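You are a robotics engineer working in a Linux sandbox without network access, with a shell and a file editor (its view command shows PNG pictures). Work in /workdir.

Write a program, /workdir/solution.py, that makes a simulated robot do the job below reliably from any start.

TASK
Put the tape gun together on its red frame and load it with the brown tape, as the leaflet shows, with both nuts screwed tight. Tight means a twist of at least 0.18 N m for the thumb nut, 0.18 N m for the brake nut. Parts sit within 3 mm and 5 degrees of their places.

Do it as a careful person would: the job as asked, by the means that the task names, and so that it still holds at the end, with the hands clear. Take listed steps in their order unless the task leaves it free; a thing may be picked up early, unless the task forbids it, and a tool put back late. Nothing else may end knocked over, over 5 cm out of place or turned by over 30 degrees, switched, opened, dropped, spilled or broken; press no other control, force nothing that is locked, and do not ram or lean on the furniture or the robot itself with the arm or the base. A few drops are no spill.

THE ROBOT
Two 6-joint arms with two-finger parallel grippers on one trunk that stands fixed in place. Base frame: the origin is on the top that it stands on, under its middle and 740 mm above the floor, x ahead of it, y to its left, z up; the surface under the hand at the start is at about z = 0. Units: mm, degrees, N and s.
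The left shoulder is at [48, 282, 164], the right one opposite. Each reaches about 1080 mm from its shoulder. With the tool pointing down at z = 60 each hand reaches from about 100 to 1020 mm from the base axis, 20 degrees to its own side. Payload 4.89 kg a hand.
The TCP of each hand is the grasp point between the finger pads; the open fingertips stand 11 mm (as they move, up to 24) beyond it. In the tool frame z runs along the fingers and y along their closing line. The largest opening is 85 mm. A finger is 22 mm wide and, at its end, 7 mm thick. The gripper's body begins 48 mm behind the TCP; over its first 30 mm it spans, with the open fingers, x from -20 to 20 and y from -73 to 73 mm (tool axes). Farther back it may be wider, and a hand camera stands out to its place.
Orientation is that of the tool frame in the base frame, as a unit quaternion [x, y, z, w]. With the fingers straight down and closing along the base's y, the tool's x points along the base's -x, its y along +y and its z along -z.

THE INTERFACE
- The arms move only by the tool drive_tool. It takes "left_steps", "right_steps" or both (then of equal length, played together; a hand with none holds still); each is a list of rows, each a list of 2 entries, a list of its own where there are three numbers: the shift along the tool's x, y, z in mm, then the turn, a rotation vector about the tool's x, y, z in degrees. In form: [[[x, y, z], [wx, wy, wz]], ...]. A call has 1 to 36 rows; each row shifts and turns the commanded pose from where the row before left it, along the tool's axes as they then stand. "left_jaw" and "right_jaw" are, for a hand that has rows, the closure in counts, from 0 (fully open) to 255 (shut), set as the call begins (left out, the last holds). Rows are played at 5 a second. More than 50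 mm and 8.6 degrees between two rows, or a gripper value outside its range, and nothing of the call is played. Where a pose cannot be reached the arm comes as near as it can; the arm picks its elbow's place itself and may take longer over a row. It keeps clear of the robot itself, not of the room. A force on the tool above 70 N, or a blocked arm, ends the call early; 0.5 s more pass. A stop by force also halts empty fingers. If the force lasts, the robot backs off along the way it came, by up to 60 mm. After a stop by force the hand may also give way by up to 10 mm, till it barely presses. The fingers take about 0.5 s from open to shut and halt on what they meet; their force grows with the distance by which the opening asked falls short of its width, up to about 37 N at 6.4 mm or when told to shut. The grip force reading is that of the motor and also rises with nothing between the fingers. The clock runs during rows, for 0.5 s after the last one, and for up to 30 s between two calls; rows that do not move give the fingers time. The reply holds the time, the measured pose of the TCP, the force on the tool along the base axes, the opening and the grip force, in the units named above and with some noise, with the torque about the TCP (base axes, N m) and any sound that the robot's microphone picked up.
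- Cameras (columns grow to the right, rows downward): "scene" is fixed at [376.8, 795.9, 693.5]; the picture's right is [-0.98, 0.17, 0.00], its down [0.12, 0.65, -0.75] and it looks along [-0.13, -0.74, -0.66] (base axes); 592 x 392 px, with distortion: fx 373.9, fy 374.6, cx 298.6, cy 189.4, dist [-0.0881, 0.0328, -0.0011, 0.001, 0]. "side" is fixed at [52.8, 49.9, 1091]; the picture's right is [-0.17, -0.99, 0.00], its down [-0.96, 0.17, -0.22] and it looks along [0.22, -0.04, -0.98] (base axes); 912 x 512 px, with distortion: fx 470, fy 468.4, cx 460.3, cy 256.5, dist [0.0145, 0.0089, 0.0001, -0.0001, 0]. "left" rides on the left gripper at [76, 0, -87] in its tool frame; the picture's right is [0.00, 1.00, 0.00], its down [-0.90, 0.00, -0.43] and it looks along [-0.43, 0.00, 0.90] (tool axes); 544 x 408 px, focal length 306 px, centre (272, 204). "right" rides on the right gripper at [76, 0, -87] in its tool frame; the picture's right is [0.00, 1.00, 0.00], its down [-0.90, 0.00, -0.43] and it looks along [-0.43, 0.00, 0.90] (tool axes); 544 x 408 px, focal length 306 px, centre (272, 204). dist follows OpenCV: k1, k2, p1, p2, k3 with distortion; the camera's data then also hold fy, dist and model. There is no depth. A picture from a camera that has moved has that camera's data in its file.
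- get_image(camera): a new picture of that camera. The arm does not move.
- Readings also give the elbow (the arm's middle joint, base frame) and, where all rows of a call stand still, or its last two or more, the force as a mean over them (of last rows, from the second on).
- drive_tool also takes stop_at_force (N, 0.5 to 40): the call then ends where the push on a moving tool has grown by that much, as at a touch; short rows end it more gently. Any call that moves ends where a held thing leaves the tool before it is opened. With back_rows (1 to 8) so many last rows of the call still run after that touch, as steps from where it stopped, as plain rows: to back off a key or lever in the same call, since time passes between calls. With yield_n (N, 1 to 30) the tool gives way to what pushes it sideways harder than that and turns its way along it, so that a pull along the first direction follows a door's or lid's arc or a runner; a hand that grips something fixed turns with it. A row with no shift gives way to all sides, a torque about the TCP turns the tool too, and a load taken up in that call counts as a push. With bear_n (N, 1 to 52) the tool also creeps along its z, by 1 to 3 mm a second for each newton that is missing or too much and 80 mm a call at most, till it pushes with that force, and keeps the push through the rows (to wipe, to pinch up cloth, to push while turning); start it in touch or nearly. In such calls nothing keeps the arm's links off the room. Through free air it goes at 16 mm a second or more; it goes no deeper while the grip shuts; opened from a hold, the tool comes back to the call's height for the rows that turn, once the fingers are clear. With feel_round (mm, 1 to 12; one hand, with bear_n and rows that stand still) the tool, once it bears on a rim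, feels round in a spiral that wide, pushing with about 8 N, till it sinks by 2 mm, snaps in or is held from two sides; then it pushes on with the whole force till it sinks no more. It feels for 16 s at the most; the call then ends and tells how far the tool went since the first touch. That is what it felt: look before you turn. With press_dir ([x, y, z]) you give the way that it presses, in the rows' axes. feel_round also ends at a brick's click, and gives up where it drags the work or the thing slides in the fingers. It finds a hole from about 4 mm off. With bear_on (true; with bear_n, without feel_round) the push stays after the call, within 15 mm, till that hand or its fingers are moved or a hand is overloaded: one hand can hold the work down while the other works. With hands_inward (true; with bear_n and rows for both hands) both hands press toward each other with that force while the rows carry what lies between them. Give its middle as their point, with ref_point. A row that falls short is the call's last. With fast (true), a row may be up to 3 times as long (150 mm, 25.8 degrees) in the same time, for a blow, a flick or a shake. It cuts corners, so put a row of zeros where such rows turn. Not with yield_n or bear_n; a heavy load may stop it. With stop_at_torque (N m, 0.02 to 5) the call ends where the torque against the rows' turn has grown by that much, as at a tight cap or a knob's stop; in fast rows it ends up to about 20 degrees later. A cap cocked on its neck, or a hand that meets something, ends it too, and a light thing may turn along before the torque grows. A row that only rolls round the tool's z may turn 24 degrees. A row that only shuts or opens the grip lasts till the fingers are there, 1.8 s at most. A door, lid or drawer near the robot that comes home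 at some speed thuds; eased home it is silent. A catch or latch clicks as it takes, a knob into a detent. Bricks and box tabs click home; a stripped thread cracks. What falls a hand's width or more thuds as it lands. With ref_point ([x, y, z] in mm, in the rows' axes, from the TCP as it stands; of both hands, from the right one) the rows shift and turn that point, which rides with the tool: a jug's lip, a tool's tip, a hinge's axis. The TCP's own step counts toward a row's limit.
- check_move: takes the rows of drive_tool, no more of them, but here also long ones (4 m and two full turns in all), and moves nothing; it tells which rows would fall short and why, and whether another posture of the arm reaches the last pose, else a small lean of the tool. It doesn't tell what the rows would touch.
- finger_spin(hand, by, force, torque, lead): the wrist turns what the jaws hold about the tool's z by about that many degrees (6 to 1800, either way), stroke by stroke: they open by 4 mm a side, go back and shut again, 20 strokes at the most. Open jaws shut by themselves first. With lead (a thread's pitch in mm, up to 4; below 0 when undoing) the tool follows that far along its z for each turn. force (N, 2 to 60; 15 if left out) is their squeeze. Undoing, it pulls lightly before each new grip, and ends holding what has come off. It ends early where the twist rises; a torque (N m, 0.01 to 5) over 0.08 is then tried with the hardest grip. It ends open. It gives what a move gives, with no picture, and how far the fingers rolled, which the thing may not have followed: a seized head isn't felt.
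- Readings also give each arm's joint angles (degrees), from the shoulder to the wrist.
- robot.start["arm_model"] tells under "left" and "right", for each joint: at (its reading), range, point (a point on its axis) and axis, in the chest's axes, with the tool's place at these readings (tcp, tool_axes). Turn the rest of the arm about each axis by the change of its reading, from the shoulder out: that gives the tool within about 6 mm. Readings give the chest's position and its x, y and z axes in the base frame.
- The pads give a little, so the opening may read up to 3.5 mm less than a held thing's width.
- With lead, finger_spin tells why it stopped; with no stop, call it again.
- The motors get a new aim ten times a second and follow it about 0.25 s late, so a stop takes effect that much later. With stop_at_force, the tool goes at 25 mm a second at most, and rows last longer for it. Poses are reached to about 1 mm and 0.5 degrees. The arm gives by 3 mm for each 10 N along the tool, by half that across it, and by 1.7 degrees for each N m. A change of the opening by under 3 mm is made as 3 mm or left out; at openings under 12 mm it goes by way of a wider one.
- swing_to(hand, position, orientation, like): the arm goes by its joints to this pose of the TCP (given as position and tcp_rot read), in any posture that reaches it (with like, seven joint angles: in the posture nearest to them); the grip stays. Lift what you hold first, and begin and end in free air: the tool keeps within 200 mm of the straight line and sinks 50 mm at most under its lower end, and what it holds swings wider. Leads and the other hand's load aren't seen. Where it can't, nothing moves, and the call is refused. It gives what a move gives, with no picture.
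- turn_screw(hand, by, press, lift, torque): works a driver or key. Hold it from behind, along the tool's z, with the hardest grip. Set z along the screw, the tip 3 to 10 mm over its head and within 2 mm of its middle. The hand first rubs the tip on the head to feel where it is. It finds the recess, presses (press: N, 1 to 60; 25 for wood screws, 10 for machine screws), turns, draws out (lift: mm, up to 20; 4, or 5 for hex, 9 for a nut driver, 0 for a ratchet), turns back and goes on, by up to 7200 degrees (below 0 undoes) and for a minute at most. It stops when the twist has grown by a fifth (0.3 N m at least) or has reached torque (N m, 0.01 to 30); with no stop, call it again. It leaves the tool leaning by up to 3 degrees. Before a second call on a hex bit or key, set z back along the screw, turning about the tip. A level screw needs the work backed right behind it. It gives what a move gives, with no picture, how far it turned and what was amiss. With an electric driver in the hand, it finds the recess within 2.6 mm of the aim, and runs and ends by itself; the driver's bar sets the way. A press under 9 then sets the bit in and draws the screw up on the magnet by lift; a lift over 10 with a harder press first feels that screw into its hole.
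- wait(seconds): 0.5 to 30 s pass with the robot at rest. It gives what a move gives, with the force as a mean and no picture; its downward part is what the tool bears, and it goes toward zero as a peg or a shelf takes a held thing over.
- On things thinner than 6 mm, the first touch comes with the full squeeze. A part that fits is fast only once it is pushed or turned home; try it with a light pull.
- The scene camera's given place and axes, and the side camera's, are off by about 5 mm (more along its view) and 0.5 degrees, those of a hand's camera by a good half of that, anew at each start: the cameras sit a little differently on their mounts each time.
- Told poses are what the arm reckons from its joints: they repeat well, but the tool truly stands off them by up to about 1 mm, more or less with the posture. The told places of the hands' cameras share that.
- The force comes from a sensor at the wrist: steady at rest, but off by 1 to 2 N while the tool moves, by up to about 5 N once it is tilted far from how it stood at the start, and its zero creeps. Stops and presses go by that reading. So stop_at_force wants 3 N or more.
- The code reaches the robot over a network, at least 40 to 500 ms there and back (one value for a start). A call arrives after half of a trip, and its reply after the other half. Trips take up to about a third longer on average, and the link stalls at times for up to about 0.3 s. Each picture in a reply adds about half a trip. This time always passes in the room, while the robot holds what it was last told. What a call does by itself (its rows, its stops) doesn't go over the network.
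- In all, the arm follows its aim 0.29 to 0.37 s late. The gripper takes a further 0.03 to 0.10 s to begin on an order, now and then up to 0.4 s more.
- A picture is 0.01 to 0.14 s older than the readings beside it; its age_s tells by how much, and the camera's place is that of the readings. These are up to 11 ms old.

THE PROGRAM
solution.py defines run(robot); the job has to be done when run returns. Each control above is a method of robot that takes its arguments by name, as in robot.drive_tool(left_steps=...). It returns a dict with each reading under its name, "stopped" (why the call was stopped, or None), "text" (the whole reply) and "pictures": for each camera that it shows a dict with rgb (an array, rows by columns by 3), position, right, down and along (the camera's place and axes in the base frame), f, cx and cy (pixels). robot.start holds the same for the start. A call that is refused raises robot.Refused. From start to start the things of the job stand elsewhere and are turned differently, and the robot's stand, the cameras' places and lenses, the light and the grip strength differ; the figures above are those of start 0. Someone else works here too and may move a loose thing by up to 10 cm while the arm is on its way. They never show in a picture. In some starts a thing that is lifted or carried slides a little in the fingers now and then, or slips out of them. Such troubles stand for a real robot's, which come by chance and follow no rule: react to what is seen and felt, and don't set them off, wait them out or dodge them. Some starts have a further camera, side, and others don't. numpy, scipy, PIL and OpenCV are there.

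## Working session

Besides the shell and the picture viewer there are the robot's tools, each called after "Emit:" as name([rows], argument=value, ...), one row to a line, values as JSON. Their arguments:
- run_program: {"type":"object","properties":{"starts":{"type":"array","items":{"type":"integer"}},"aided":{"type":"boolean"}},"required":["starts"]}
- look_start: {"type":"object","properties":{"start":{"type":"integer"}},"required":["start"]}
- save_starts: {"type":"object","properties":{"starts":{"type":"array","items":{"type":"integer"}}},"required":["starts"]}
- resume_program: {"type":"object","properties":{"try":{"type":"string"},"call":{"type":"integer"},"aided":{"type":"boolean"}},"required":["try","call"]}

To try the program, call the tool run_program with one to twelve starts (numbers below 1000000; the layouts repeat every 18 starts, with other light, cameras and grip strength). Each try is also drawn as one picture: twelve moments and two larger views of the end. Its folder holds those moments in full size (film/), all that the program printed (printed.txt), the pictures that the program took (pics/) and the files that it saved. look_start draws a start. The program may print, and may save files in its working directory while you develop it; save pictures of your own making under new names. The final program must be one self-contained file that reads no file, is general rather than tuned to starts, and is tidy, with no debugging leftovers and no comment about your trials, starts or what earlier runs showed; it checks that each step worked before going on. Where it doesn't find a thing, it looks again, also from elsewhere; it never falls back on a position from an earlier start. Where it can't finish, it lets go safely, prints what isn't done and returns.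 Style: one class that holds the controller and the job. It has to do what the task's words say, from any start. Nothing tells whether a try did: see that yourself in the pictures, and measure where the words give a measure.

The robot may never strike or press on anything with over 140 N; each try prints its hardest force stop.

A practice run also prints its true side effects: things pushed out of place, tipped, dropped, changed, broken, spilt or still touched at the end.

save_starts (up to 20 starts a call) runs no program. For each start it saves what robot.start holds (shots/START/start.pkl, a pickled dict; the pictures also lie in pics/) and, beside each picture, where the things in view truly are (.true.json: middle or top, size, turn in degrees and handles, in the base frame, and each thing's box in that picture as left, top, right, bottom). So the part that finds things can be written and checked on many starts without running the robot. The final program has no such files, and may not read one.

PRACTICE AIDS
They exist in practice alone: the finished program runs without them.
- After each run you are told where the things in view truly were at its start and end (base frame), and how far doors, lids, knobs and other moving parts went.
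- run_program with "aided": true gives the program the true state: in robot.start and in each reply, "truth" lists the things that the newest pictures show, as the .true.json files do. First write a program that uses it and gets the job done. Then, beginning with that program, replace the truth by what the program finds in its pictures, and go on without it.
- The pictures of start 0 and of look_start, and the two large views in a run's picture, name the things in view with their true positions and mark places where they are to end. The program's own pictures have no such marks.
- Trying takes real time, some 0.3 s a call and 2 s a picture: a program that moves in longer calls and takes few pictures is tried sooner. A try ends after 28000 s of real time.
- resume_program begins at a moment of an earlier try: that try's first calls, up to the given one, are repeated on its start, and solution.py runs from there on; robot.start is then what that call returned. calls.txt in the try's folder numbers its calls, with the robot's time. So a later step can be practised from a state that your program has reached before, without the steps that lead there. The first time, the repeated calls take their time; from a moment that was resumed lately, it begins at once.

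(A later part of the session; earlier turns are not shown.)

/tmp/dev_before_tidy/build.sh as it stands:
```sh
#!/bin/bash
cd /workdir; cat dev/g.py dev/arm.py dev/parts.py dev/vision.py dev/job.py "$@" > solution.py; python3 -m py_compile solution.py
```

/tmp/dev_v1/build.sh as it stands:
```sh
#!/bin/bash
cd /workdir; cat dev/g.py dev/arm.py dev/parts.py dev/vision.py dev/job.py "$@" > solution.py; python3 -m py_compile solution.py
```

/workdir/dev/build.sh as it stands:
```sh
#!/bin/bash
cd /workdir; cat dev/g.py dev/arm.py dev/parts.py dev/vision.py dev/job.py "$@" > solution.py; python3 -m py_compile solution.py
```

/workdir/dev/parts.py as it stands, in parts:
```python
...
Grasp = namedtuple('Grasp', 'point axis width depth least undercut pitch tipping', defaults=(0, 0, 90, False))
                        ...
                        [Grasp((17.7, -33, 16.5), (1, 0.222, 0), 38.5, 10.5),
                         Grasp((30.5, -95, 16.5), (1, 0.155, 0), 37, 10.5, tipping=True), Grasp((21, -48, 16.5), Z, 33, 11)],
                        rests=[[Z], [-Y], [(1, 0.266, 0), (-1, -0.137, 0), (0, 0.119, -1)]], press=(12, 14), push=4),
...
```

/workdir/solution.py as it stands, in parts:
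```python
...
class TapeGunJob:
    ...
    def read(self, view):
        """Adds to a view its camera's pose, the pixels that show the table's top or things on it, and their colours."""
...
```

```bash
cd /workdir; sed -n 420,760p dev/job.py
```

```text
    # ------------------------------------------------------------ knowing where things are

    def survey(self):
        for hand in SIDE:
            self.travel(hand, tool_poses(self.base[hand], SIDE[hand], HOME)[0])
        views = []
        for stances in OUTLOOKS:
            views += self.outlooks(stances)
            frame, score = best_place(views, 'red', 16, [(PLATE, 1), (BOARD, -1)], np.ma.mean)
            if score > 0.35:
                break
        else:
            raise RuntimeError('the red frame is nowhere to be seen')
        leaflet, score = best_place(views, 'any', 0, LEAFLET_FRONT, np.ma.min)
        if score > 0.55:
            self.places['leaflet'] = leaflet
        views = [self.read(view) for view in views]
        self.edges = [(axis, sign, *table_edge(views, axis, sign, sign * frame[axis, 3] + 150))
                      for axis, sign in ((0, 1), (1, 1), (1, -1))] + [(0, -1, 50, False)]
        self.places['frame'] = self.places['board'] = self.refine('frame', views, frame, ON_TABLE, (8, 6, 4, 3, 2))[0]
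        for hand in reversed(SIDE):
            self.calibrate(hand, [view for view in views if view['hand'] == hand])
        views = [self.read(view) for view in views]
        for name in sorted(PARTS, key=lambda name: -SHAPES[name]['radius']):
            pose, score = self.find(name, views, ranks=1)
            if score > FOUND:
                self.note(name, pose)
            else:
                self.lost[name] = None

    def calibrate(self, hand, far_views):
        """Finds how a hand's camera sits on its mount, from views of the bare frame from several sides."""
        frame = self.places['frame']
        poses = self.viewpoints(hand, carry(frame, (-10, 30, 45)), 240)
        poses = [poses[round(share * (len(poses) - 1))] for share in np.linspace(0, 1, 5) if poses]
        views = far_views + self.views_from(hand, poses)

        def scenes(values):
            mount, place = CAMERA_MOUNT @ rigid(values[:3], values[3:6]), frame @ upright(*values[6:10])
            return [(view, FRAME, inverse(rigid(sway) @ view['tool'] @ mount) @ place, [(view['fingers'], inverse(mount))])
                    for view, sway in zip(views, values[10:].reshape(-1, 3))]

        values = 0.0
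        for sway in (0.01, 0.01, 0.3, 0.3):
            spread = [3, 3, 4, 0.4, 0.4, 0.4, 5, 5, 0.1, 2] + [sway] * 3 * len(views)
            values, matched = fit(scenes, spread, (10, 8, 6, 4, 3, 2, 1.5, 1.5), values)
        if matched < 0.4:
            raise RuntimeError(f'the {hand} camera does not show the frame well enough')
        self.mount[hand] = CAMERA_MOUNT @ rigid(values[:3], values[3:6])
        self.places['frame'] = self.places['board'] = frame @ upright(*values[6:10])

    def seat(self, name):
        return self.places['frame'] @ rigid(PARTS[name].seat)

    def is_on_pin(self, name):
        local, part = inverse(self.seat(name)) @ self.places[name], PARTS[name]
        return norm(local[:2, 3]) < 4 and tilt_of(local) < 12 and -6 < local[2, 3] < part.pin - part.seat[2]

    def loose(self):
        return [name for name in PARTS if name in self.places and name not in self.done and not self.is_on_pin(name)]

    def note(self, name, pose):
        self.places[name] = pose
        self.lost.pop(name, None)
        if self.is_on_rest(name, pose):
            self.places['rest'] = raised(pose, -12)

    def lose(self, name):
        self.lost[name] = carry(self.places.pop(name), SHAPES[name]['centre'])

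    def move_frame(self, frame):
        shift = frame @ inverse(self.places['frame'])
        self.places.update({name: shift @ self.places[name] for name in ('frame', *self.done)})

    def study_frame(self):
        """Looks at the frame from three sides and tells whether it lies in its cradle."""
        cradle = self.places['board']
        views = self.views_of(carry(cradle, (-10, 30, 45)), 260, (0.2, 0.5, 0.8))
        starts = [about(FRAME, cradle, rigid(step[:3], step[3:])) for step in self.random.normal(0, (5, 5, 2, 2, 2, 12), (30, 6))]
        fits = [self.refine('frame', views, start, ANYHOW, (10, 8, 10, 8, 6, 4, 3, 2, 1.5))
                for start in (self.places['frame'], cradle, *starts)]
        frame, matched = max(fits, key=lambda item: item[1])
        if matched < 0.4:
            raise RuntimeError('the frame does not show')
        flat = tilt_of(frame) < 1.2 and abs(frame[2, 3] - cradle[2, 3]) < 1.8
        seated = flat and shift_of(FRAME, frame, cradle) < FRAME_PLAY + 2
        self.move_frame(upright(*frame[:2, 3], cradle[2, 3], yaw_of(frame)) if seated else frame)
        if seated:
            self.places['board'] = self.places['frame']
        return seated

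    def follow_frame(self, view):
        """Brings the frame and what is on it up to date, as the hand that took the view has them."""
        fits = [self.refine('frame', [view], self.places['frame'], IN_CRADLE, reaches)
                for reaches in ((3, 2, 1.5), (8, 6, 4, 3, 2, 1.5))]
        frame, matched = max(fits, key=lambda item: item[1])
        if matched < 0.4 or shift_of(FRAME, frame, self.places['board']) > FRAME_PLAY:
            self.barred.append((view['hand'], view['tool']))
            raise self.misfit('the frame does not show where it was')
        self.move_frame(frame)

    def misfit(self, text):
        """A setback that calls for a new look at the frame."""
        self.frame_in_doubt = True
        return RuntimeError(text)

    def sight(self, name, view):
        """Finds a loose part in one close view, which will do if it lies plainly or has not moved; tells whether it shows."""
        known = self.places[name]
        pose, score = self.find(name, [view], known=known)
        if score > FOUND:
            pose = nearest_twin(name, pose, known)
            if shift_of(SHAPES[name], pose, known) < 3 or self.lies_plainly(name, known) and self.lies_plainly(name, pose):
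                self.note(name, pose)
                return True
        self.lose(name)
        return False

    def review(self, view, but=None):
        """Checks on the loose parts that a view ought to show well."""
        for name in self.loose():
            shape, pose, clean = SHAPES[name], self.places[name], self.unmasked(view, name)
            seen_at = inverse(view['camera']) @ pose
            shown, whole = (len(visible_edges(shape, seen_at, view, covers)) for covers in (self.covers(view, name), ()))
            in_view = norm(seen_at[:3, 3]) < 420 and shown > 0.7 * whole and contrast(clean, shape, pose, COLOURS[name])[1] > 0.6
            if name != but and in_view and self.score(name, [clean], pose) < FOUND:
                self.sight(name, view)

    def find_on_pin(self, name, views):
        """The likeliest pose of a part on its pin in the views, and its score."""
        part = PARTS[name]
        guesses = [self.seat(name) @ upright(0, 0, height, turn) for height in range(0, part.pin - part.seat[2] - 3, 4)
                   for turn in (range(0, 90, 10) if part.repeat == 90 else (0,))]
        return self.best_fit(name, views, sorted(guesses, key=lambda pose: -self.score(name, views, pose))[:3], ON_PIN)

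    def study(self, name, pose, standard):
        """Looks closely, from three sides, at where a lost part seems to be, and notes how it lies if it shows well enough."""
        self.places[name], point = pose, carry(pose, SHAPES[name]['centre'])
        views = self.views_of(point, 230, (0.25, 0.5, 0.75))
        del self.places[name]
        pose, score = self.fathom(name, views, point)
        if score > standard:
            self.note(name, pose)

    def searches(self):
        """Sets of views in which to look for lost parts, with the score asked: where they last were, then all over the table."""
        for standard in STANDARDS:
            for point in [point for point in self.lost.values() if point is not None]:
                yield self.views_of((*point[:2], 20), 340, np.array([0.3, 0.7]) + self.random.uniform(-0.1, 0.1)), standard
            for stances in OUTLOOKS:
                yield self.outlooks(stances + self.random.normal(0, (5, 25, 0, 20, 0, 0), stances.shape)), standard

    def search(self, due):
        """Looks for all lost parts; the one that is due next may have dropped onto its pin."""
        for views, standard in self.searches():
            for view in views:
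                self.review(view)
            for name in list(self.lost):
                pose, score = self.find(name, views)
                threaded, threaded_score = self.find_on_pin(name, views) if name == due else (None, 0)
                if threaded_score > max(score, FOUND):
                    self.note(name, threaded)
                elif score > 0.7 * FOUND:
                    self.study(name, pose, standard)
            if not self.lost:
                return
        self.lost.clear()

    # ------------------------------------------------------------ choosing a grasp

    def station_costs(self, hand, poses, openings, name, solid):
        """How awkward it is to work the jaws on a part at each tool pose, coming and going; infinite if it cannot be done.

        The open hand must clear the part itself only if that is `solid`."""
        empty = self.bulk(hand, np.concatenate([retreat(pose) for pose in poses]), openings[0])
        lifts = np.array([raised(pose, height) for pose in poses for height in (0, 12, 26, 55, 100)])
        loaded = self.bulk(hand, lifts, openings[1])
        shut = loaded[2][:, FIRST_WRIST_BALL:]
        gaps = np.min([self.gaps(empty[2][:, FIRST_WRIST_BALL:], () if solid else (name,)), self.gaps(shut, (name,)),
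                       12 * (shut[..., 2] - shut[..., 3]).min(1)], 0).reshape(-1, 5).min(1)
        spare = np.minimum(self.room(hand, *empty), self.room(hand, *loaded)).reshape(-1, 5).min(1)
        rolls = np.array([stance_of(self.base[hand], SIDE[hand], pose)[3] for pose in poses])
        barred = [any(other == hand and norm((pose - spot)[:2, 3]) < 25 and apart(pose, spot)[1] < 20
                      for other, spot in self.barred) for pose in poses]
        costs = 3 * np.maximum(10 - gaps, 0) + 0.6 * np.maximum(35 - spare, 0) + 0.05 * np.abs(rolls)
        return np.where((spare < 0) | (gaps < 0.5) | barred, np.inf, costs)

    def holds(self, name, grasp, flip, pitch, place):
        """The twins of a part as it lies and the grasps on them from which the hand can stand it at a place and rise from it."""
        holds = [(twin, grasp_pose(name, grasp, flip, pitch, self.places[name] @ twin, place)) for twin in twins(name)]
        holds = [(twin, pose) for twin, pose in holds if pose is not None and abs(pitch) <= grasp.pitch]
        if holds:
            balls = hand_balls(grasp.width + RELEASE)
            leaving = np.array([np.c_[carry(pose, balls[:, :3]), balls[:, 3]] for pose in retreat(place @ holds[0][1])])
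            return holds if shape_gaps(SHAPES[name], place, leaving).min() > 0.5 else []
        return []

    def plans(self, name, places, pitches):
        """Ways to take a part and stand it at one of the places, which differ only in their turn; the cheapest first."""
        plans = []
        for (order, grasp), flip, pitch in itertools.product(enumerate(PARTS[name].grasps), (1, -1), pitches):
            if grasp.tipping and apart(places[0], self.seat(name))[0] < 5:
                continue
            holds, costs_there = self.holds(name, grasp, flip, pitch, places[0]), {}
            for hand, margin in itertools.product(SIDE if holds else (), (22, 11)):
                opening = min(grasp.width + margin, 85)
                picks = [self.places[name] @ twin @ pose for twin, pose in holds]
                here = self.station_costs(hand, picks, (opening, grasp.width), name, solid=True)
                for k in np.argsort(here)[:min(3, np.isfinite(here).sum())]:
                    twin, pose = holds[k]
                    key = hand, *np.round(pose[:3, 3])
                    if key not in costs_there:
                        openings = grasp.width + RELEASE, grasp.width
                        costs_there[key] = self.station_costs(hand, places @ pose, openings, name, solid=False)
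                    there = costs_there[key]
                    slant = max(abs(pitch), 180 - tilt_of(picks[k]))
                    holes_hidden = name == 'pistol grip' and flip < 0
                    cost = here[k] + there.min() + 0.6 * slant + 1.8 * (22 - margin) + 30 * order ** 0.5 + 25 * holes_hidden
                    plans.append(Plan(cost, hand, twin @ pose, grasp.width, opening, places[there.argmin()] @ inverse(twin)))
        return sorted((plan for plan in plans if np.isfinite(plan.cost)), key=lambda plan: plan.cost)

    def seats(self, name):
        return self.seat(name) @ np.array([upright(0, 0, 0, turn) for turn in range(0, 360, PARTS[name].repeat)])

    def free_spots(self, name, near, up):
        """For a few spots on the table with much room all round, the poses at which a part can rest there with a direction up."""
        spots = np.array([(x, y, 10, SHAPES[name]['radius']) for x in range(160, 560, 40) for y in range(-320, 321, 40)], float)
        clear = np.min([norm(spots[:, :2] - base, axis=1) - 290 for base in self.base.values()] +
                       [distance - sign * spots[:, axis] - 130 for axis, sign, distance, _ in self.edges], 0) > 0
        gaps = np.min([self.gaps(spots[:, None], (name,))] +
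                      [shape_gaps(SHAPES[other], raised(self.seat(other), -PARTS[other].seat[2]), spots) for other in PARTS], 0)
        order = np.argsort(norm(spots[:, :2] - near[:2], axis=1) - 10 * gaps)
        chosen = distinct(SHAPES[name], [rigid((*spots[k, :2], 0)) for k in order if clear[k] and gaps[k] > 5], 4, 70)
        return [spot @ np.array([upright(0, 0, 0, turn) for turn in range(0, 360, 15)]) @ resting(name, up) for spot in chosen]

    def stations(self, name, plan):
        return [raised(pose @ plan.grasp, height) for pose in (self.places[name], plan.place) for height in (110, 0)]

    def spots(self, name, up):
        """Sets of places on the table for a part with a direction up, each with pitches of the hand; upright hands first."""
        spots = self.free_spots(name, self.places[name][:3, 3], up)
        return [(places, pitches) for pitches in ((0,), (-15, 15, -30, 30, -45, 45, -60, 60)) for places in spots]

    def goals(self, name, aside):
        """Where to take a part and with what pitches of the hand: to its seat, else nearer to upright."""
        rank, present_up = nearest_rest(name, self.places[name])
        if not aside:
            yield self.seats(name), (0,)
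            yield self.seats(name), (-12, 12, -24, 24)
        for up in [*itertools.chain(*PARTS[name].rests[:rank]), *[present_up] * aside]:
            yield from self.spots(name, up)

    def first_plan(self, name, goals):
        for places, pitches in goals:
            for plan in self.plans(name, places, pitches)[:20]:
                if self.parks(plan.hand, self.stations(name, plan)):
                    return plan
        return None

    def detour(self, name):
        """A plan that only turns or shifts a part on the table, so that it can be taken onward from there."""
        spots = self.spots(name, nearest_rest(name, self.places[name])[1])
        for places, pitches in (spot for spot in spots if self.first_plan(name, [spot])):
            for place in self.random.permutation(places)[:8]:
                plan = self.first_plan(name, [(place[None], pitches)])
                with self.supposing({**self.places, name: place}):
                    if plan and self.first_plan(name, self.goals(name, aside=False)):
                        return plan
        return None

    def choose(self, name, aside=False):
        return self.first_plan(name, self.goals(name, aside)) or self.detour(name)

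    @contextmanager
    def supposing(self, places):
        known, self.places = self.places, places
        try:
            yield
        finally:
            self.places = known

    def obstacle(self, name):
        """A loose part that has to be set aside: it keeps the hands from this one, or this one would touch it or shut it in."""
        seat, others = self.seat(name), [other for other in self.loose() if other != name]
        for other in others:
            points = carry(self.places[other], SHAPES[other]['points'])
            gap = shape_gaps(SHAPES[name], seat, np.c_[points[:, :2], np.tile((seat[2, 3] + 2, 0), (len(points), 1))]).min()
            if gap < 22 and points[:, 2].max() > seat[2, 3] - 5:
                return other
            if gap < 40:
                with self.supposing({**self.places, name: seat}):
                    plans = self.plans(other, self.seats(other), (0,))
                if (not plans or plans[0].cost > 50) and self.choose(other, aside=True):
                    return other
        if not self.choose(name):
            for other in sorted(others, key=lambda other: apart(self.places[other], self.places[name])[0])[:3]:
                with self.supposing({thing: pose for thing, pose in self.places.items() if thing != other}):
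                    if self.choose(name):
                        return other
        return None

    # ------------------------------------------------------------ moving a part

    def approach(self, name, aside):
        """Brings a hand over a part and sees that it is still there; returns the plan for it."""
        for _ in range(4):
            plan, known = self.choose(name, aside), self.places[name]
            if not plan:
                self.barred.clear()
                self.places.pop('rest', None)   # it may have been pushed away
                if not self.choose(name, aside):
                    with suppress(RuntimeError):
                        self.dislodge(name)
                self.lose(name)
                raise RuntimeError(f'no hand can get at the {name}')
            hand, pose = plan.hand, known @ plan.grasp
            self.make_room(hand, self.stations(name, plan))
            if self.opening(hand) < 80:
                self.jaws(hand, 85)
            self.travel(hand, raised(self.above(hand, backed(pose)), 24))
            view, before = self.look(hand), dict(self.places)
            if not self.sight(name, view):
                raise RuntimeError(f'the {name} is not where it was')
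            self.review(view, but=name)
            if all(shift_of(SHAPES[other], self.places[other], before[other]) < 5 for other in self.loose()):
                return plan
        raise RuntimeError(f'the {name} does not stay in one place')

    def pick_up(self, name, plan):
        thin = heights(SHAPES[name], self.places[name])[1] < 6     # then the fingertips have to graze the table
        hand, pose = plan.hand, raised(self.places[name] @ plan.grasp, -1.2 * thin)
        over = raised(backed(pose), self.aim[hand][2, 3] - backed(pose)[2, 3])
        if not self.reachable(hand, [over, *retreat(pose)[2::-1], raised(pose, 60)]):
            self.barred.append((hand, pose))
            raise RuntimeError(f'the hand cannot go down to the {name}')
        self.jaws(hand, plan.opening)
        self.move(hand, over)
        if self.lower(hand, pose, via=[backed(pose)]) > 2.5:
            self.barred.append((hand, pose))
            raise RuntimeError(f'the fingers met something on the way down to the {name}')
        self.jaws(hand, 0)
```

```bash
cd /workdir; sed -n 760,1042p dev/job.py
```

```text
        self.jaws(hand, 0)
        if abs(self.opening(hand) - plan.width) > 4:
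            self.jaws(hand, self.opening(hand) + RELEASE)
            self.barred.append((hand, pose))
            raise RuntimeError(f'the fingers did not close on the {name} as they should')
        held = inverse(self.tool(hand)) @ self.places.pop(name)
        held[1, 3] = inverse(plan.grasp)[1, 3]
        self.load[hand] = Load(name, held, self.opening(hand), LOAD_MARGIN)
        self.lifted.add(name)
        self.rise(hand)
        self.check_load(hand, self.look(hand), inverse(plan.grasp))

    def check_load(self, hand, view, wanted):
        """Measures how a part sits in the fingers, and objects if that is far from what is wanted."""
        name, held, width, _ = self.load[hand]
        shape, tool, close = SHAPES[name], view['tool'], {**view, 'free': np.ones_like(view['free'])}
        covers = self.covers(view, name)[:1]
        guesses = [tool @ held, tool @ wanted, *distinct(shape, slides(close, shape, tool @ held, covers), 4, 3)]
        fits = [self.refine(name, [view], tool @ held, AS_GRASPED, (3, 2, 1.5), tool)]
        fits += [self.refine(name, [view], guess, SLID, (4, 3, 2, 1.5), tool) for guess in guesses]
        worth = [matched + edge_scores(close, shape, pose, np.zeros((1, 2)), covers)[0][0] for pose, matched in fits]
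        best = np.argmax([value - 0.1 * (k > 0) - 0.01 * shift_of(shape, fits[k][0], tool @ held)
                          for k, value in enumerate(worth)])
        held = nearest_twin(name, inverse(tool) @ fits[best][0], held) if worth[best] > 0.75 else held
        astray = worth[best] <= 0.75 or norm(carry(held - wanted, shape['centre'])) > 10 or apart(held, wanted)[1] > 10
        self.load[hand] = Load(name, held, width, DOUBT_MARGIN if astray else LOAD_MARGIN)
        if astray:
            raise RuntimeError(f'the {name} has slid too far in the fingers')

    def let_go(self, hand):
        self.move(hand, raised(self.tool(hand), 0.8))
        name, held, _, _ = self.load.pop(hand)
        self.places[name] = self.settled(name, self.tool(hand) @ held)
        self.jaws(hand, self.opening(hand) + RELEASE)
        self.move(hand, backed(self.aim[hand]), 14)
        self.rise(hand)

    def put_down(self, hand, choices):
        """Stands a hand's load on the table, at the handiest place of the first set that has one."""
        name, held, width, _ = self.load[hand]
        for places in choices:
            poses, balls = places @ inverse(held), hand_balls(width)
            poses = raised(poses, max(0.3 - (carry(poses[0], balls[:, :3])[:, 2] - balls[:, 3]).min(), 0))
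            costs = self.station_costs(hand, poses, (width + RELEASE, width), name, solid=False)
            costs += [0.1 * apart(pose, self.tool(hand))[1] for pose in poses]
            pose = poses[costs.argmin()]
            if np.isfinite(costs.min()) and self.parks(hand, [pose, self.above(hand, pose)]):
                self.make_room(hand, [pose, self.above(hand, pose)])
                self.travel(hand, self.above(hand, pose))
                self.lower(hand, raised(pose, -4), force=6)
                return self.let_go(hand)
        raise RuntimeError(f'there is no room to put the {name} down')

    def put_on_pin(self, name, plan):
        """Threads a held part onto its pin as far as it goes, lets go of it and tells how far above its seat that was."""
        hand, part, wanted = plan.hand, PARTS[name], inverse(plan.grasp)
        travel, local = part.pin - part.seat[2], inverse(self.seat(name)) @ plan.place

        def target():
            return self.seat(name) @ local @ inverse(self.load[hand].pose)

        def aim():
            view = self.look(hand)
            self.check_load(hand, view, wanted)
            self.follow_frame(view)

        self.travel(hand, self.above(hand, target()))
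        for nudge in ((0, 0), (0, 0), (1.6, 0), (-1.6, 0)):
            aim()
            over = raised(target(), travel + 8) @ rigid((*nudge, 0))
            self.move(hand, raised(over, self.aim[hand][2, 3] - over[2, 3]))
            self.move(hand, over)
            short = self.lower(hand, raised(over, -travel - 9.5), part.push) - 1.5
            if short < 9.6:
                break
            if short < travel - 10:
                aim()
                height = (inverse(self.seat(name)) @ self.tool(hand) @ self.load[hand].pose)[2, 3]
                if height < travel - 16:
                    break
            self.move(hand, raised(over, 4))
        else:
            raise self.misfit(f'the {name} does not go onto its pin')
        self.let_go(hand)
        return short

    def inspect(self, name, hand):
        """Looks at a part that was let go on its pin, and tells how far above its seat it shows."""
        self.jaws(hand, 85)
        view = self.look(hand)
        self.follow_frame(view)
        pose, score = self.find_on_pin(name, [view])
        if score < 0.8 * FOUND:
            self.lose(name)
            raise self.misfit(f'the {name} does not show on its pin')
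        self.places[name] = pose
        return (inverse(self.seat(name)) @ pose)[2, 3]

    def transfer(self, name, aside):
        """Takes a part to its pin or to a better place on the table, and tells whether it is home."""
        plan = self.approach(name, aside)
        self.pick_up(name, plan)
        if norm((plan.place - self.seat(name))[:2, 3]) > 5:
            self.put_down(plan.hand, [plan.place[None]])
            return False
        felt = self.put_on_pin(name, plan)
        return self.inspect(name, plan.hand) < 3.5 and abs(felt) < 2 and not PARTS[name].lead

    # ------------------------------------------------------------ seating a part

    def go_over(self, name, poses, openings):
        """Brings the handier hand over the handiest of some tool poses for work on a thing; returns that hand and pose."""
        choices = [(cost + 0.1 * sum(apart(pose, self.tool(hand))), hand, pose) for hand in SIDE
                   for cost, pose in zip(self.station_costs(hand, poses, openings, name, solid=False), poses)]
        cost, hand, pose = min(choices, key=lambda choice: choice[0])
        if not np.isfinite(cost):
            self.barred.clear()
            raise RuntimeError(f'no hand can get at the {name} on the board')
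        self.make_room(hand, [raised(pose, 110), pose])
        self.travel(hand, self.above(hand, pose))
        return hand, pose

    def hover(self, name, grasp, opening):
        """Brings a hand over a part on its pin; returns it and its pose for a grasp on that part at the seat."""
        poses = np.concatenate([self.seats(name) @ grasp_pose(name, grasp, flip, 0, np.eye(4), np.eye(4)) for flip in (1, -1)])
        hand, pose = self.go_over(name, poses, (opening, grasp.width))
        local = inverse(self.seat(name)) @ pose
        self.follow_frame(self.look(hand))
        self.jaws(hand, opening)
        pose = self.seat(name) @ local
        self.move(hand, self.above(hand, pose))
        return hand, pose

    def touch(self, name, spots):
        """Sets a hand's shut fingertips on a thing at the handiest of some spots, and returns that hand."""
        poses = np.array([upright(x, y, z + fingertip(0) + 3, yaw) @ POINTING_DOWN
                          for x, y, z in spots for yaw in range(0, 360, 15)])
        hand, pose = self.go_over(name, poses, (0, 0))
        self.jaws(hand, 0)
        self.move(hand, self.above(hand, pose))
        self.lower(hand, raised(pose, -10), force=4)
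        return hand

    def dislodge(self, name):
        """Drags a part that no hand can grasp toward where it has more room."""
        points = carry(self.places[name], SHAPES[name]['points'])
        rank = np.argsort(0.3 * norm((points - points.mean(0))[:, :2], axis=1) - points[:, 2])
        hand = self.touch(name, points[rank[:40:10]])
        start, shifts = self.aim[hand], np.array([upright(x, y) for x, y in circle(36, corners=12)])
        balls = np.c_[points, np.zeros(len(points))]
        soon, after = (balls + share * shifts[:, None, :, 3] * (1, 1, 0, 0) for share in (0.25, 1))
        worth = 3 * np.minimum(self.gaps(soon, (name,)), 0) + self.gaps(after, (name, 'board'))
        worth += self.random.normal(0, 4, len(shifts))
        worth -= self.station_costs(hand, shifts @ raised(start, 3), (0, 0), name, solid=False) / 10
        if np.isfinite(worth.max()):
            self.drive(hand, straight(start, shifts[worth.argmax()] @ start, 4), bear_n=4)
        self.rise(hand)

    def reseat_frame(self):
        """Rubs the frame back into its cradle, which has to hold it against the nuts' twist."""
        frame, cradle = self.places['frame'], self.places['board']
        spots = [(-28, 45, 16), (0, 45, 16), (5, 80, 16)] + [(-60, 0, 72)] * ('cheek bar' in self.done)
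        hand = self.touch('frame', carry(frame, spots))
        start, tip = self.aim[hand], carry(self.aim[hand], (0, 0, fingertip(0)))
        shift = (carry(cradle @ inverse(frame), tip) - tip) * (1, 1, 0)
        goal = rigid(shift) @ start @ upright(0, 0, 0, yaw_of(frame) - yaw_of(cradle))
        self.drive(hand, straight(start, goal, 2) + [upright(x, y) @ goal for x, y in circle(2.5, corners=12)] + [goal], bear_n=6)
        self.rise(hand)

    def press(self, name):
        """Presses a part down its pin with the fingertips and checks that it is at its seat's height."""
        (x, opening), top = PARTS[name].press, heights(SHAPES[name], np.eye(4))[1]
        hand, pose = self.hover(name, Grasp((x, 0, top), Y, opening, 0), opening)
        height = self.lower(hand, raised(pose, -8), force=15) - 8
        self.rise(hand)
        if height < -3:
            self.lose(name)
            raise self.misfit(f'the {name} is not on its pin')
        self.places[name] = raised(self.seat(name), height) @ turn_toward(self.seat(name), self.places[name])
        if height > 2.5:
            raise self.misfit(f'the {name} stays {height:.0f} mm above its seat')

    def screw_down(self, name):
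        """Turns a nut that sits on its stud until it is tight."""
        part = PARTS[name]
        grasp, height = part.grasps[0]._replace(depth=2.7), (inverse(self.seat(name)) @ self.places[name])[2, 3]
        hand, pose = self.hover(name, grasp, grasp.width + 12)
        if self.lower(hand, raised(pose, np.clip(height, 0, 7))) > 3:
            raise RuntimeError(f'the fingers met something on the way down to the {name}')
        for _ in range(4):
            self.reply = self.robot.finger_spin(hand=hand, by=1800, force=15, torque=TWIST, lead=part.lead)
            self.aim[hand], reason = self.tool(hand), self.reply['stopped']
            if reason:
                break
        self.rise(hand)
        if 'torque asked for' not in (reason or ''):
            self.inspect(name, hand)
            raise self.misfit(f'the {name} does not tighten')

    def square_flap(self):
        """Sees that the flap stands square on its post; if it does not, a pinch on its blade turns it."""
        name = 'wiper flap'
        for _ in range(4):
            with suppress(RuntimeError, self.robot.Refused):
                views = self.views_of(carry(self.seat(name), BLADE.point), 230, (0.3, 0.7))
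                for view in views:
                    self.follow_frame(view)
                guesses = [self.seat(name) @ upright(0, 0, 0, turn) for turn in (-5, 0, 5)]
                pose = max((self.refine(name, views, guess, ON_POST) for guess in guesses), key=lambda item: item[1])[0]
                if abs(yaw_of(inverse(self.seat(name)) @ pose)) < 3.2:
                    return
                hand, pose = self.hover(name, BLADE, 24)
                if self.lower(hand, pose) < 3:
                    self.jaws(hand, 0)
                    self.jaws(hand, 24)
                self.rise(hand)
        print('The wiper flap may stand a little askew.')

    # ------------------------------------------------------------ the whole

    def free_hands(self):
        """Lifts both hands clear and stands on the table what they still hold."""
        for hand in SIDE:
            self.rise(hand)
        for hand, (name, held, _, _) in list(self.load.items()):
            pose = self.tool(hand) @ held
            self.put_down(hand, self.free_spots(name, pose[:3, 3], nearest_rest(name, pose)[1]))

    def advance(self, name):
        """Takes the next step toward fitting a part, and tells whether it is fitted."""
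        self.free_hands()
        if self.frame_in_doubt and not self.study_frame():
            self.reseat_frame()
            return False
        self.frame_in_doubt = False
        if name not in self.places:
            self.lost.setdefault(name, None)
        if self.lost:
            self.search(name)
        if name not in self.places:
            raise LookupError(f'the {name} is nowhere to be seen')
        if not self.is_on_pin(name):
            obstacle = self.obstacle(name)
            return self.transfer(obstacle or name, aside=bool(obstacle))
        if PARTS[name].lead:
            self.screw_down(name)
        self.press(name)
        return True

    def install(self, name):
        for _ in range(ATTEMPTS):
            try:
                if self.advance(name):
                    self.places[name] = self.seat(name) @ turn_toward(self.seat(name), self.places[name])
                    self.done.append(name)
                    self.barred.clear()
                    return
            except (RuntimeError, self.robot.Refused) as setback:
                print(f'Fitting the {name}: {setback}.')
        raise RuntimeError(f'the {name} could not be fitted')

    def withdraw(self):
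        for _ in range(3):
            with suppress(RuntimeError, self.robot.Refused):
                self.free_hands()
                for hand in sorted(SIDE, key=lambda hand: self.tool(hand)[2, 3]):
                    if self.tool(hand)[2, 3] < 300:
                        self.travel(hand, tool_poses(self.base[hand], SIDE[hand], HOME)[0])
                return

    def run(self):
        try:
            self.survey()
            for name in PARTS:
                self.install(name)
            self.square_flap()
        except (RuntimeError, LookupError, ValueError, self.robot.Refused) as trouble:
            print(f'Stopped: {trouble}. Not fitted: {", ".join(name for name in PARTS if name not in self.done)}.')
        self.withdraw()


def run(robot):
    TapeGunJob(robot).run()
```

```bash
cd /workdir; python3 - <<'E'
p='dev/parts.py'; s=open(p).read()
a="Grasp((30.5, -95, 16.5), (1, 0.155, 0), 37, 10.5, tipping=True), Grasp((21, -48, 16.5), Z, 33, 11)]"
b="Grasp((30.5, -95, 16.5), (1, 0.155, 0), 40, 10.5, tipping=True), Grasp((21, -48, 16.5), Z, 34, 11)]"
assert a in s
open(p,'w').write(s.replace(a,b))
E
dev/build.sh; wc solution.py; awk 'length>130' solution.py | wc -l; grep -n "open(\|truth\|imwrite\|pickle\|print(" solution.py; python3 -m pyflakes solution.py 2>&1 | head; cp solution.py /workdir/dev/final_v1.py; free -m
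```

```text
 1788 12262 99909 solution.py
0
1722:        print('The wiper flap may stand a little askew.')
1764:                print(f'Fitting the {name}: {setback}.')
1783:            print(f'Stopped: {trouble}. Not fitted: {", ".join(name for name in PARTS if name not in self.done)}.')
python3.13: No module named pyflakes
               total        used        free      shared  buff/cache   available
Mem:            3984         311        3722          13         149        3672
Swap:              0           0           0
```

Emit:
run_program(starts=[71,72,73,74,75,76])

```text
start 71: the program ran to its end; ended at 1051 s after 409 calls; force stops 0; side effects: none; picture: runs/032_start71/film.png
truly, at the start (base frame, mm): wiper flap middle [289.0, 71.0, 26.0], turned -16.0 degrees; pressure roller middle [218.0, -51.0, 26.0], turned 134.0 degrees; pistol grip middle [204.0, 230.0, 22.0], turned -7.0 degrees; cheek bar middle [429.0, 156.0, 14.0], turned -90.0 degrees; tape hub middle [448.0, -533.0, 26.0], turned -163.0 degrees; parcel tape middle [503.0, -326.0, 24.0], turned -33.0 degrees; brake disc middle [288.0, -131.0, 5.0], turned -2.0 degrees; thumb nut middle [494.0, 145.0, 8.0], turned -25.0 degrees; brake nut middle [236.0, -298.0, 8.0], turned 63.0 degrees; leaflet middle [638.0, -29.0, 133.0], turned -91.0 degrees; tape gun frame middle [431.0, -98.0, 52.0], turned -90.0 degrees; rib rest middle [429.0, 156.0, 6.0], turned 0.0 degrees
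truly, at the end (base frame, mm): wiper flap middle [408.0, -35.0, 42.0], turned -89.0 degrees; pressure roller middle [387.0, -69.0, 42.0], turned 123.0 degrees; pistol grip middle [334.0, -129.0, 46.0], turned -89.0 degrees; cheek bar middle [388.0, -86.0, 70.0], turned -89.0 degrees; tape hub middle [458.0, -143.0, 42.0], turned -89.0 degrees; parcel tape middle [457.0, -143.0, 43.0], turned 11.0 degrees; brake disc middle [458.0, -143.0, 73.0], turned 27.0 degrees; thumb nut middle [388.0, -109.0, 80.0], turned -94.0 degrees; brake nut middle [458.0, -143.0, 86.0], turned 62.0 degrees

start 72: the program ran to its end; ended at 1190 s after 435 calls; force stops 0; side effects: none; picture: runs/032_start72/film.png
truly, at the start (base frame, mm): wiper flap middle [187.0, 236.0, 26.0], turned -56.0 degrees; pressure roller middle [285.0, 187.0, 26.0], turned 101.0 degrees; pistol grip middle [438.0, 417.0, 22.0], turned -104.0 degrees; cheek bar middle [416.0, 241.0, 14.0], turned -71.0 degrees; tape hub middle [207.0, 96.0, 26.0], turned -15.0 degrees; parcel tape middle [340.0, -230.0, 24.0], turned 1.0 degrees; brake disc middle [228.0, -349.0, 5.0], turned -93.0 degrees; thumb nut middle [225.0, -199.0, 8.0], turned -59.0 degrees; brake nut middle [323.0, -376.0, 8.0], turned 48.0 degrees; rib rest middle [416.0, 241.0, 6.0], turned 19.0 degrees; leaflet middle [578.0, 8.0, 133.0], turned -89.0 degrees; tape gun frame middle [381.0, 2.0, 52.0], turned -90.0 degrees
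truly, at the end (base frame, mm): wiper flap middle [358.0, 66.0, 42.0], turned -90.0 degrees; pressure roller middle [337.0, 32.0, 42.0], turned 121.0 degrees; pistol grip middle [284.0, -28.0, 46.0], turned -90.0 degrees; cheek bar middle [338.0, 16.0, 70.0], turned -89.0 degrees; tape hub middle [408.0, -42.0, 42.0], turned 0.0 degrees; parcel tape middle [408.0, -41.0, 43.0], turned 1.0 degrees; brake disc middle [408.0, -42.0, 73.0], turned -49.0 degrees; thumb nut middle [338.0, -8.0, 80.0], turned -70.0 degrees; brake nut middle [408.0, -42.0, 86.0], turned -22.0 degrees; rib rest middle [416.0, 241.0, 6.0], turned 19.0 degrees
Fitting the wiper flap: the wiper flap has slid too far in the fingers.
Fitting the thumb nut: the fingers did not close on the thumb nut as they should.

start 73: the program ran to its end; ended at 1136 s after 416 calls; force stops 0; side effects: none; picture: runs/032_start73/film.png
truly, at the start (base frame, mm): wiper flap middle [115.0, -16.0, 26.0], turned -61.0 degrees; pressure roller middle [280.0, 169.0, 26.0], turned 158.0 degrees; pistol grip middle [371.0, 304.0, 22.0], turned -145.0 degrees; cheek bar middle [360.0, 126.0, 14.0], turned -98.0 degrees; tape hub middle [199.0, -130.0, 26.0], turned 107.0 degrees; parcel tape middle [495.0, -507.0, 24.0], turned 41.0 degrees; brake disc middle [68.0, -177.0, 5.0], turned 121.0 degrees; thumb nut middle [299.0, 79.0, 8.0], turned 174.0 degrees; brake nut middle [368.0, -323.0, 8.0], turned 45.0 degrees; leaflet middle [630.0, -58.0, 133.0], turned -88.0 degrees; tape gun frame middle [431.0, -98.0, 52.0], turned -90.0 degrees; rib rest middle [360.0, 126.0, 6.0], turned -8.0 degrees
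truly, at the end (base frame, mm): wiper flap middle [409.0, -35.0, 42.0], turned -90.0 degrees; pressure roller middle [387.0, -69.0, 42.0], turned 105.0 degrees; pistol grip middle [334.0, -128.0, 46.0], turned -90.0 degrees; cheek bar middle [388.0, -85.0, 70.0], turned -90.0 degrees; tape hub middle [457.0, -144.0, 42.0], turned 90.0 degrees; parcel tape middle [457.0, -143.0, 43.0], turned 40.0 degrees; brake disc middle [457.0, -144.0, 73.0], turned 148.0 degrees; thumb nut middle [388.0, -109.0, 80.0], turned 71.0 degrees; brake nut middle [457.0, -144.0, 86.0], turned -9.0 degrees

start 74: the program ran to its end; ended at 1020 s after 404 calls; force stops 0; side effects: none; picture: runs/032_start74/film.png
truly, at the start (base frame, mm): wiper flap middle [380.0, 291.0, 26.0], turned 178.0 degrees; pressure roller middle [319.0, 448.0, 26.0], turned -126.0 degrees; pistol grip middle [241.0, 338.0, 22.0], turned -171.0 degrees; cheek bar middle [437.0, 250.0, 14.0], turned -86.0 degrees; tape hub middle [175.0, -301.0, 26.0], turned 58.0 degrees; parcel tape middle [355.0, -161.0, 24.0], turned 131.0 degrees; brake disc middle [281.0, 40.0, 5.0], turned -99.0 degrees; thumb nut middle [257.0, 219.0, 8.0], turned 67.0 degrees; brake nut middle [204.0, 44.0, 8.0], turned 173.0 degrees; leaflet middle [629.0, 82.0, 133.0], turned -87.0 degrees; tape gun frame middle [431.0, 52.0, 52.0], turned -90.0 degrees; rib rest middle [437.0, 250.0, 6.0], turned 4.0 degrees
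truly, at the end (base frame, mm): wiper flap middle [409.0, 116.0, 42.0], turned -91.0 degrees; pressure roller middle [387.0, 82.0, 42.0], turned 115.0 degrees; pistol grip middle [333.0, 22.0, 46.0], turned -90.0 degrees; cheek bar middle [388.0, 65.0, 70.0], turned -90.0 degrees; tape hub middle [457.0, 7.0, 42.0], turned -179.0 degrees; parcel tape middle [456.0, 7.0, 43.0], turned 129.0 degrees; brake disc middle [457.0, 7.0, 73.0], turned -66.0 degrees; thumb nut middle [387.0, 42.0, 80.0], turned 25.0 degrees; brake nut middle [457.0, 7.0, 86.0], turned 166.0 degrees; rib rest middle [438.0, 250.0, 6.0], turned 4.0 degrees

start 75: the program ran to its end; ended at 1002 s after 398 calls; force stops 0; side effects: none; picture: runs/032_start75/film.png
truly, at the start (base frame, mm): wiper flap middle [302.0, 194.0, 26.0], turned -23.0 degrees; pressure roller middle [299.0, -77.0, 26.0], turned -105.0 degrees; pistol grip middle [431.0, 321.0, 22.0], turned 115.0 degrees; cheek bar middle [397.0, 157.0, 14.0], turned -104.0 degrees; tape hub middle [158.0, 7.0, 26.0], turned 124.0 degrees; parcel tape middle [566.0, -418.0, 24.0], turned 156.0 degrees; brake disc middle [108.0, -266.0, 5.0], turned -142.0 degrees; thumb nut middle [476.0, 111.0, 8.0], turned 54.0 degrees; brake nut middle [455.0, -306.0, 8.0], turned 123.0 degrees; leaflet middle [632.0, 2.0, 133.0], turned -90.0 degrees; tape gun frame middle [431.0, -48.0, 52.0], turned -90.0 degrees; rib rest middle [397.0, 157.0, 6.0], turned -14.0 degrees
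truly, at the end (base frame, mm): wiper flap middle [409.0, 16.0, 42.0], turned -89.0 degrees; pressure roller middle [387.0, -19.0, 42.0], turned -128.0 degrees; pistol grip middle [334.0, -79.0, 46.0], turned -90.0 degrees; cheek bar middle [388.0, -35.0, 70.0], turned -90.0 degrees; tape hub middle [458.0, -93.0, 42.0], turned 0.0 degrees; parcel tape middle [458.0, -93.0, 43.0], turned 111.0 degrees; brake disc middle [457.0, -93.0, 73.0], turned -123.0 degrees; thumb nut middle [387.0, -59.0, 80.0], turned -47.0 degrees; brake nut middle [458.0, -93.0, 86.0], turned 119.0 degrees

start 76: the program ran to its end; ended at 1124 s after 410 calls; force stops 0; side effects: none; picture: runs/032_start76/film.png
truly, at the start (base frame, mm): wiper flap middle [220.0, 87.0, 26.0], turned 58.0 degrees; pressure roller middle [227.0, -157.0, 26.0], turned 28.0 degrees; pistol grip middle [438.0, 362.0, 22.0], turned -67.0 degrees; cheek bar middle [397.0, 114.0, 14.0], turned -62.0 degrees; tape hub middle [186.0, -53.0, 26.0], turned 107.0 degrees; parcel tape middle [383.0, -404.0, 24.0], turned -136.0 degrees; brake disc middle [270.0, -366.0, 5.0], turned 164.0 degrees; thumb nut middle [161.0, 202.0, 8.0], turned -19.0 degrees; brake nut middle [233.0, -438.0, 8.0], turned -1.0 degrees; leaflet middle [575.0, -46.0, 133.0], turned -90.0 degrees; rib rest middle [397.0, 114.0, 6.0], turned 28.0 degrees; tape gun frame middle [381.0, -98.0, 52.0], turned -90.0 degrees
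truly, at the end (base frame, mm): wiper flap middle [361.0, -34.0, 42.0], turned -91.0 degrees; pressure roller middle [339.0, -68.0, 42.0], turned 12.0 degrees; pistol grip middle [283.0, -126.0, 46.0], turned -91.0 degrees; cheek bar middle [339.0, -84.0, 70.0], turned -91.0 degrees; tape hub middle [408.0, -144.0, 42.0], turned 89.0 degrees; parcel tape middle [407.0, -143.0, 43.0], turned -137.0 degrees; brake disc middle [406.0, -144.0, 73.0], turned -168.0 degrees; thumb nut middle [338.0, -108.0, 80.0], turned -129.0 degrees; brake nut middle [407.0, -144.0, 86.0], turned -9.0 degrees
Fitting the wiper flap: the wiper flap has slid too far in the fingers.
```

View /workdir/runs/032_start72/film.png

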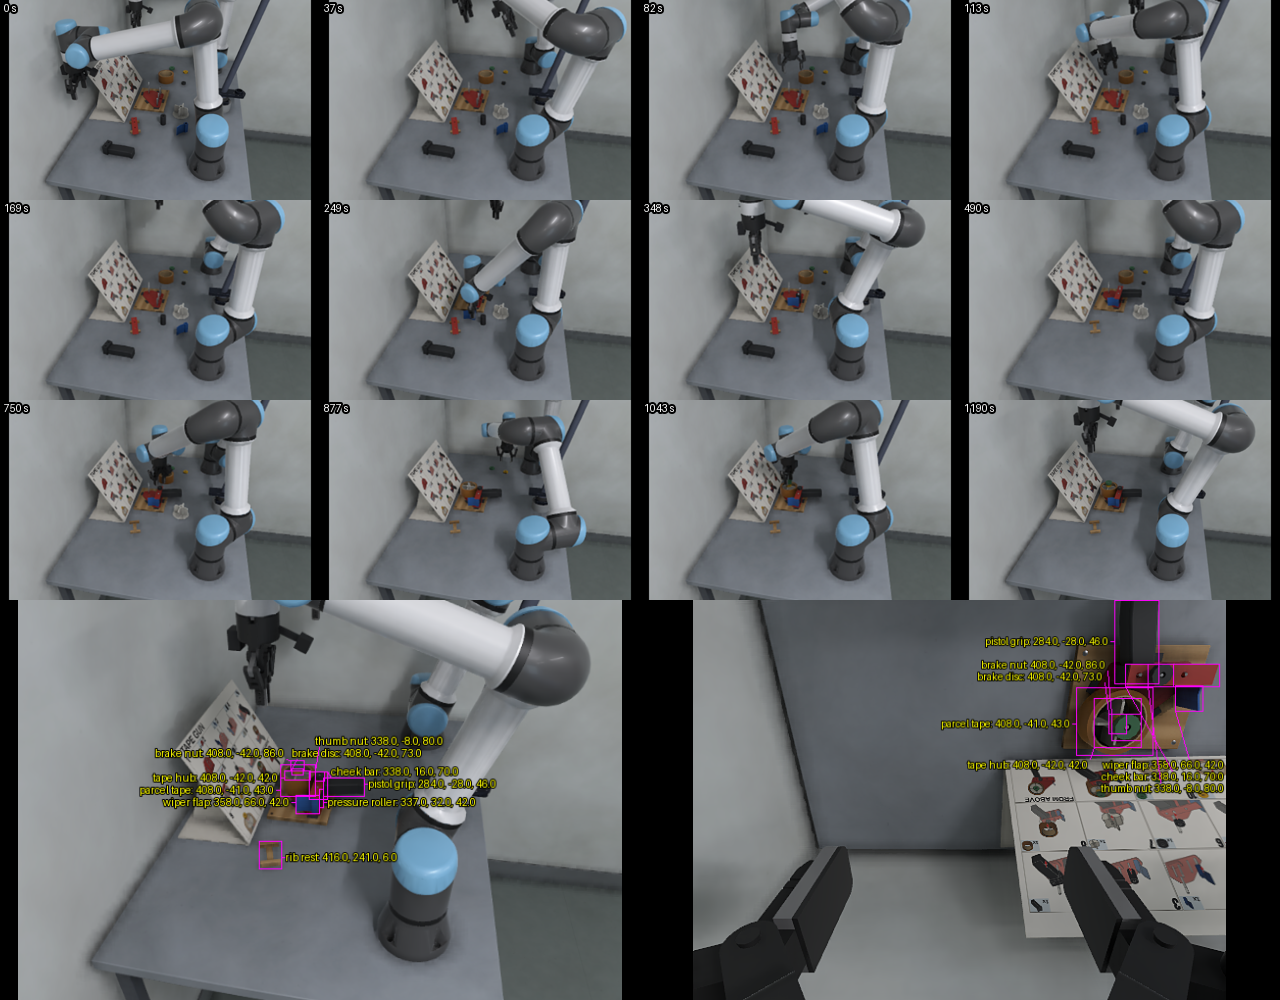

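```bash
cd /workdir; ls runs/032_start72 | head; for s in 71 72 73 74 75 76; do echo == $s; grep -n "finger_spin" runs/032_start$s/calls.txt | cut -c1-260; done; cat runs/032_start72/printed.txt; df -h /workdir | tail -1
```

```text
calls.txt
film
film.png
pics
printed.txt
solution.py
== 71
257:257 526.3 s finger_spin
258:258 588.6 s finger_spin
259:259 623.6 s finger_spin
387:387 916.8 s finger_spin
388:388 980.5 s finger_spin
389:389 1016.3 s finger_spin
== 72
287:287 647.5 s finger_spin
288:288 710.9 s finger_spin
289:289 745.7 s finger_spin
411:411 1042.6 s finger_spin
412:412 1109.7 s finger_spin
413:413 1146.4 s finger_spin
== 73
260:260 584.6 s finger_spin
261:261 647.5 s finger_spin
262:262 684.0 s finger_spin
394:394 1001.0 s finger_spin
395:395 1064.0 s finger_spin
396:396 1100.1 s finger_spin
== 74
250:250 513.3 s finger_spin
251:251 574.3 s finger_spin
252:252 607.1 s finger_spin
382:382 889.8 s finger_spin
383:383 952.3 s finger_spin
384:384 987.1 s finger_spin
== 75
242:242 478.5 s finger_spin
243:243 538.0 s finger_spin
244:244 572.1 s finger_spin
373:373 864.1 s finger_spin
374:374 926.9 s finger_spin
375:375 961.8 s finger_spin
== 76
255:255 569.4 s finger_spin
256:256 633.0 s finger_spin
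257:257 668.5 s finger_spin
388:388 987.0 s finger_spin
389:389 1050.9 s finger_spin
390:390 1088.6 s finger_spin
Fitting the wiper flap: the wiper flap has slid too far in the fingers.
Fitting the thumb nut: the fingers did not close on the thumb nut as they should.
/dev/vda        252G  6.7G   75G   9% /
```

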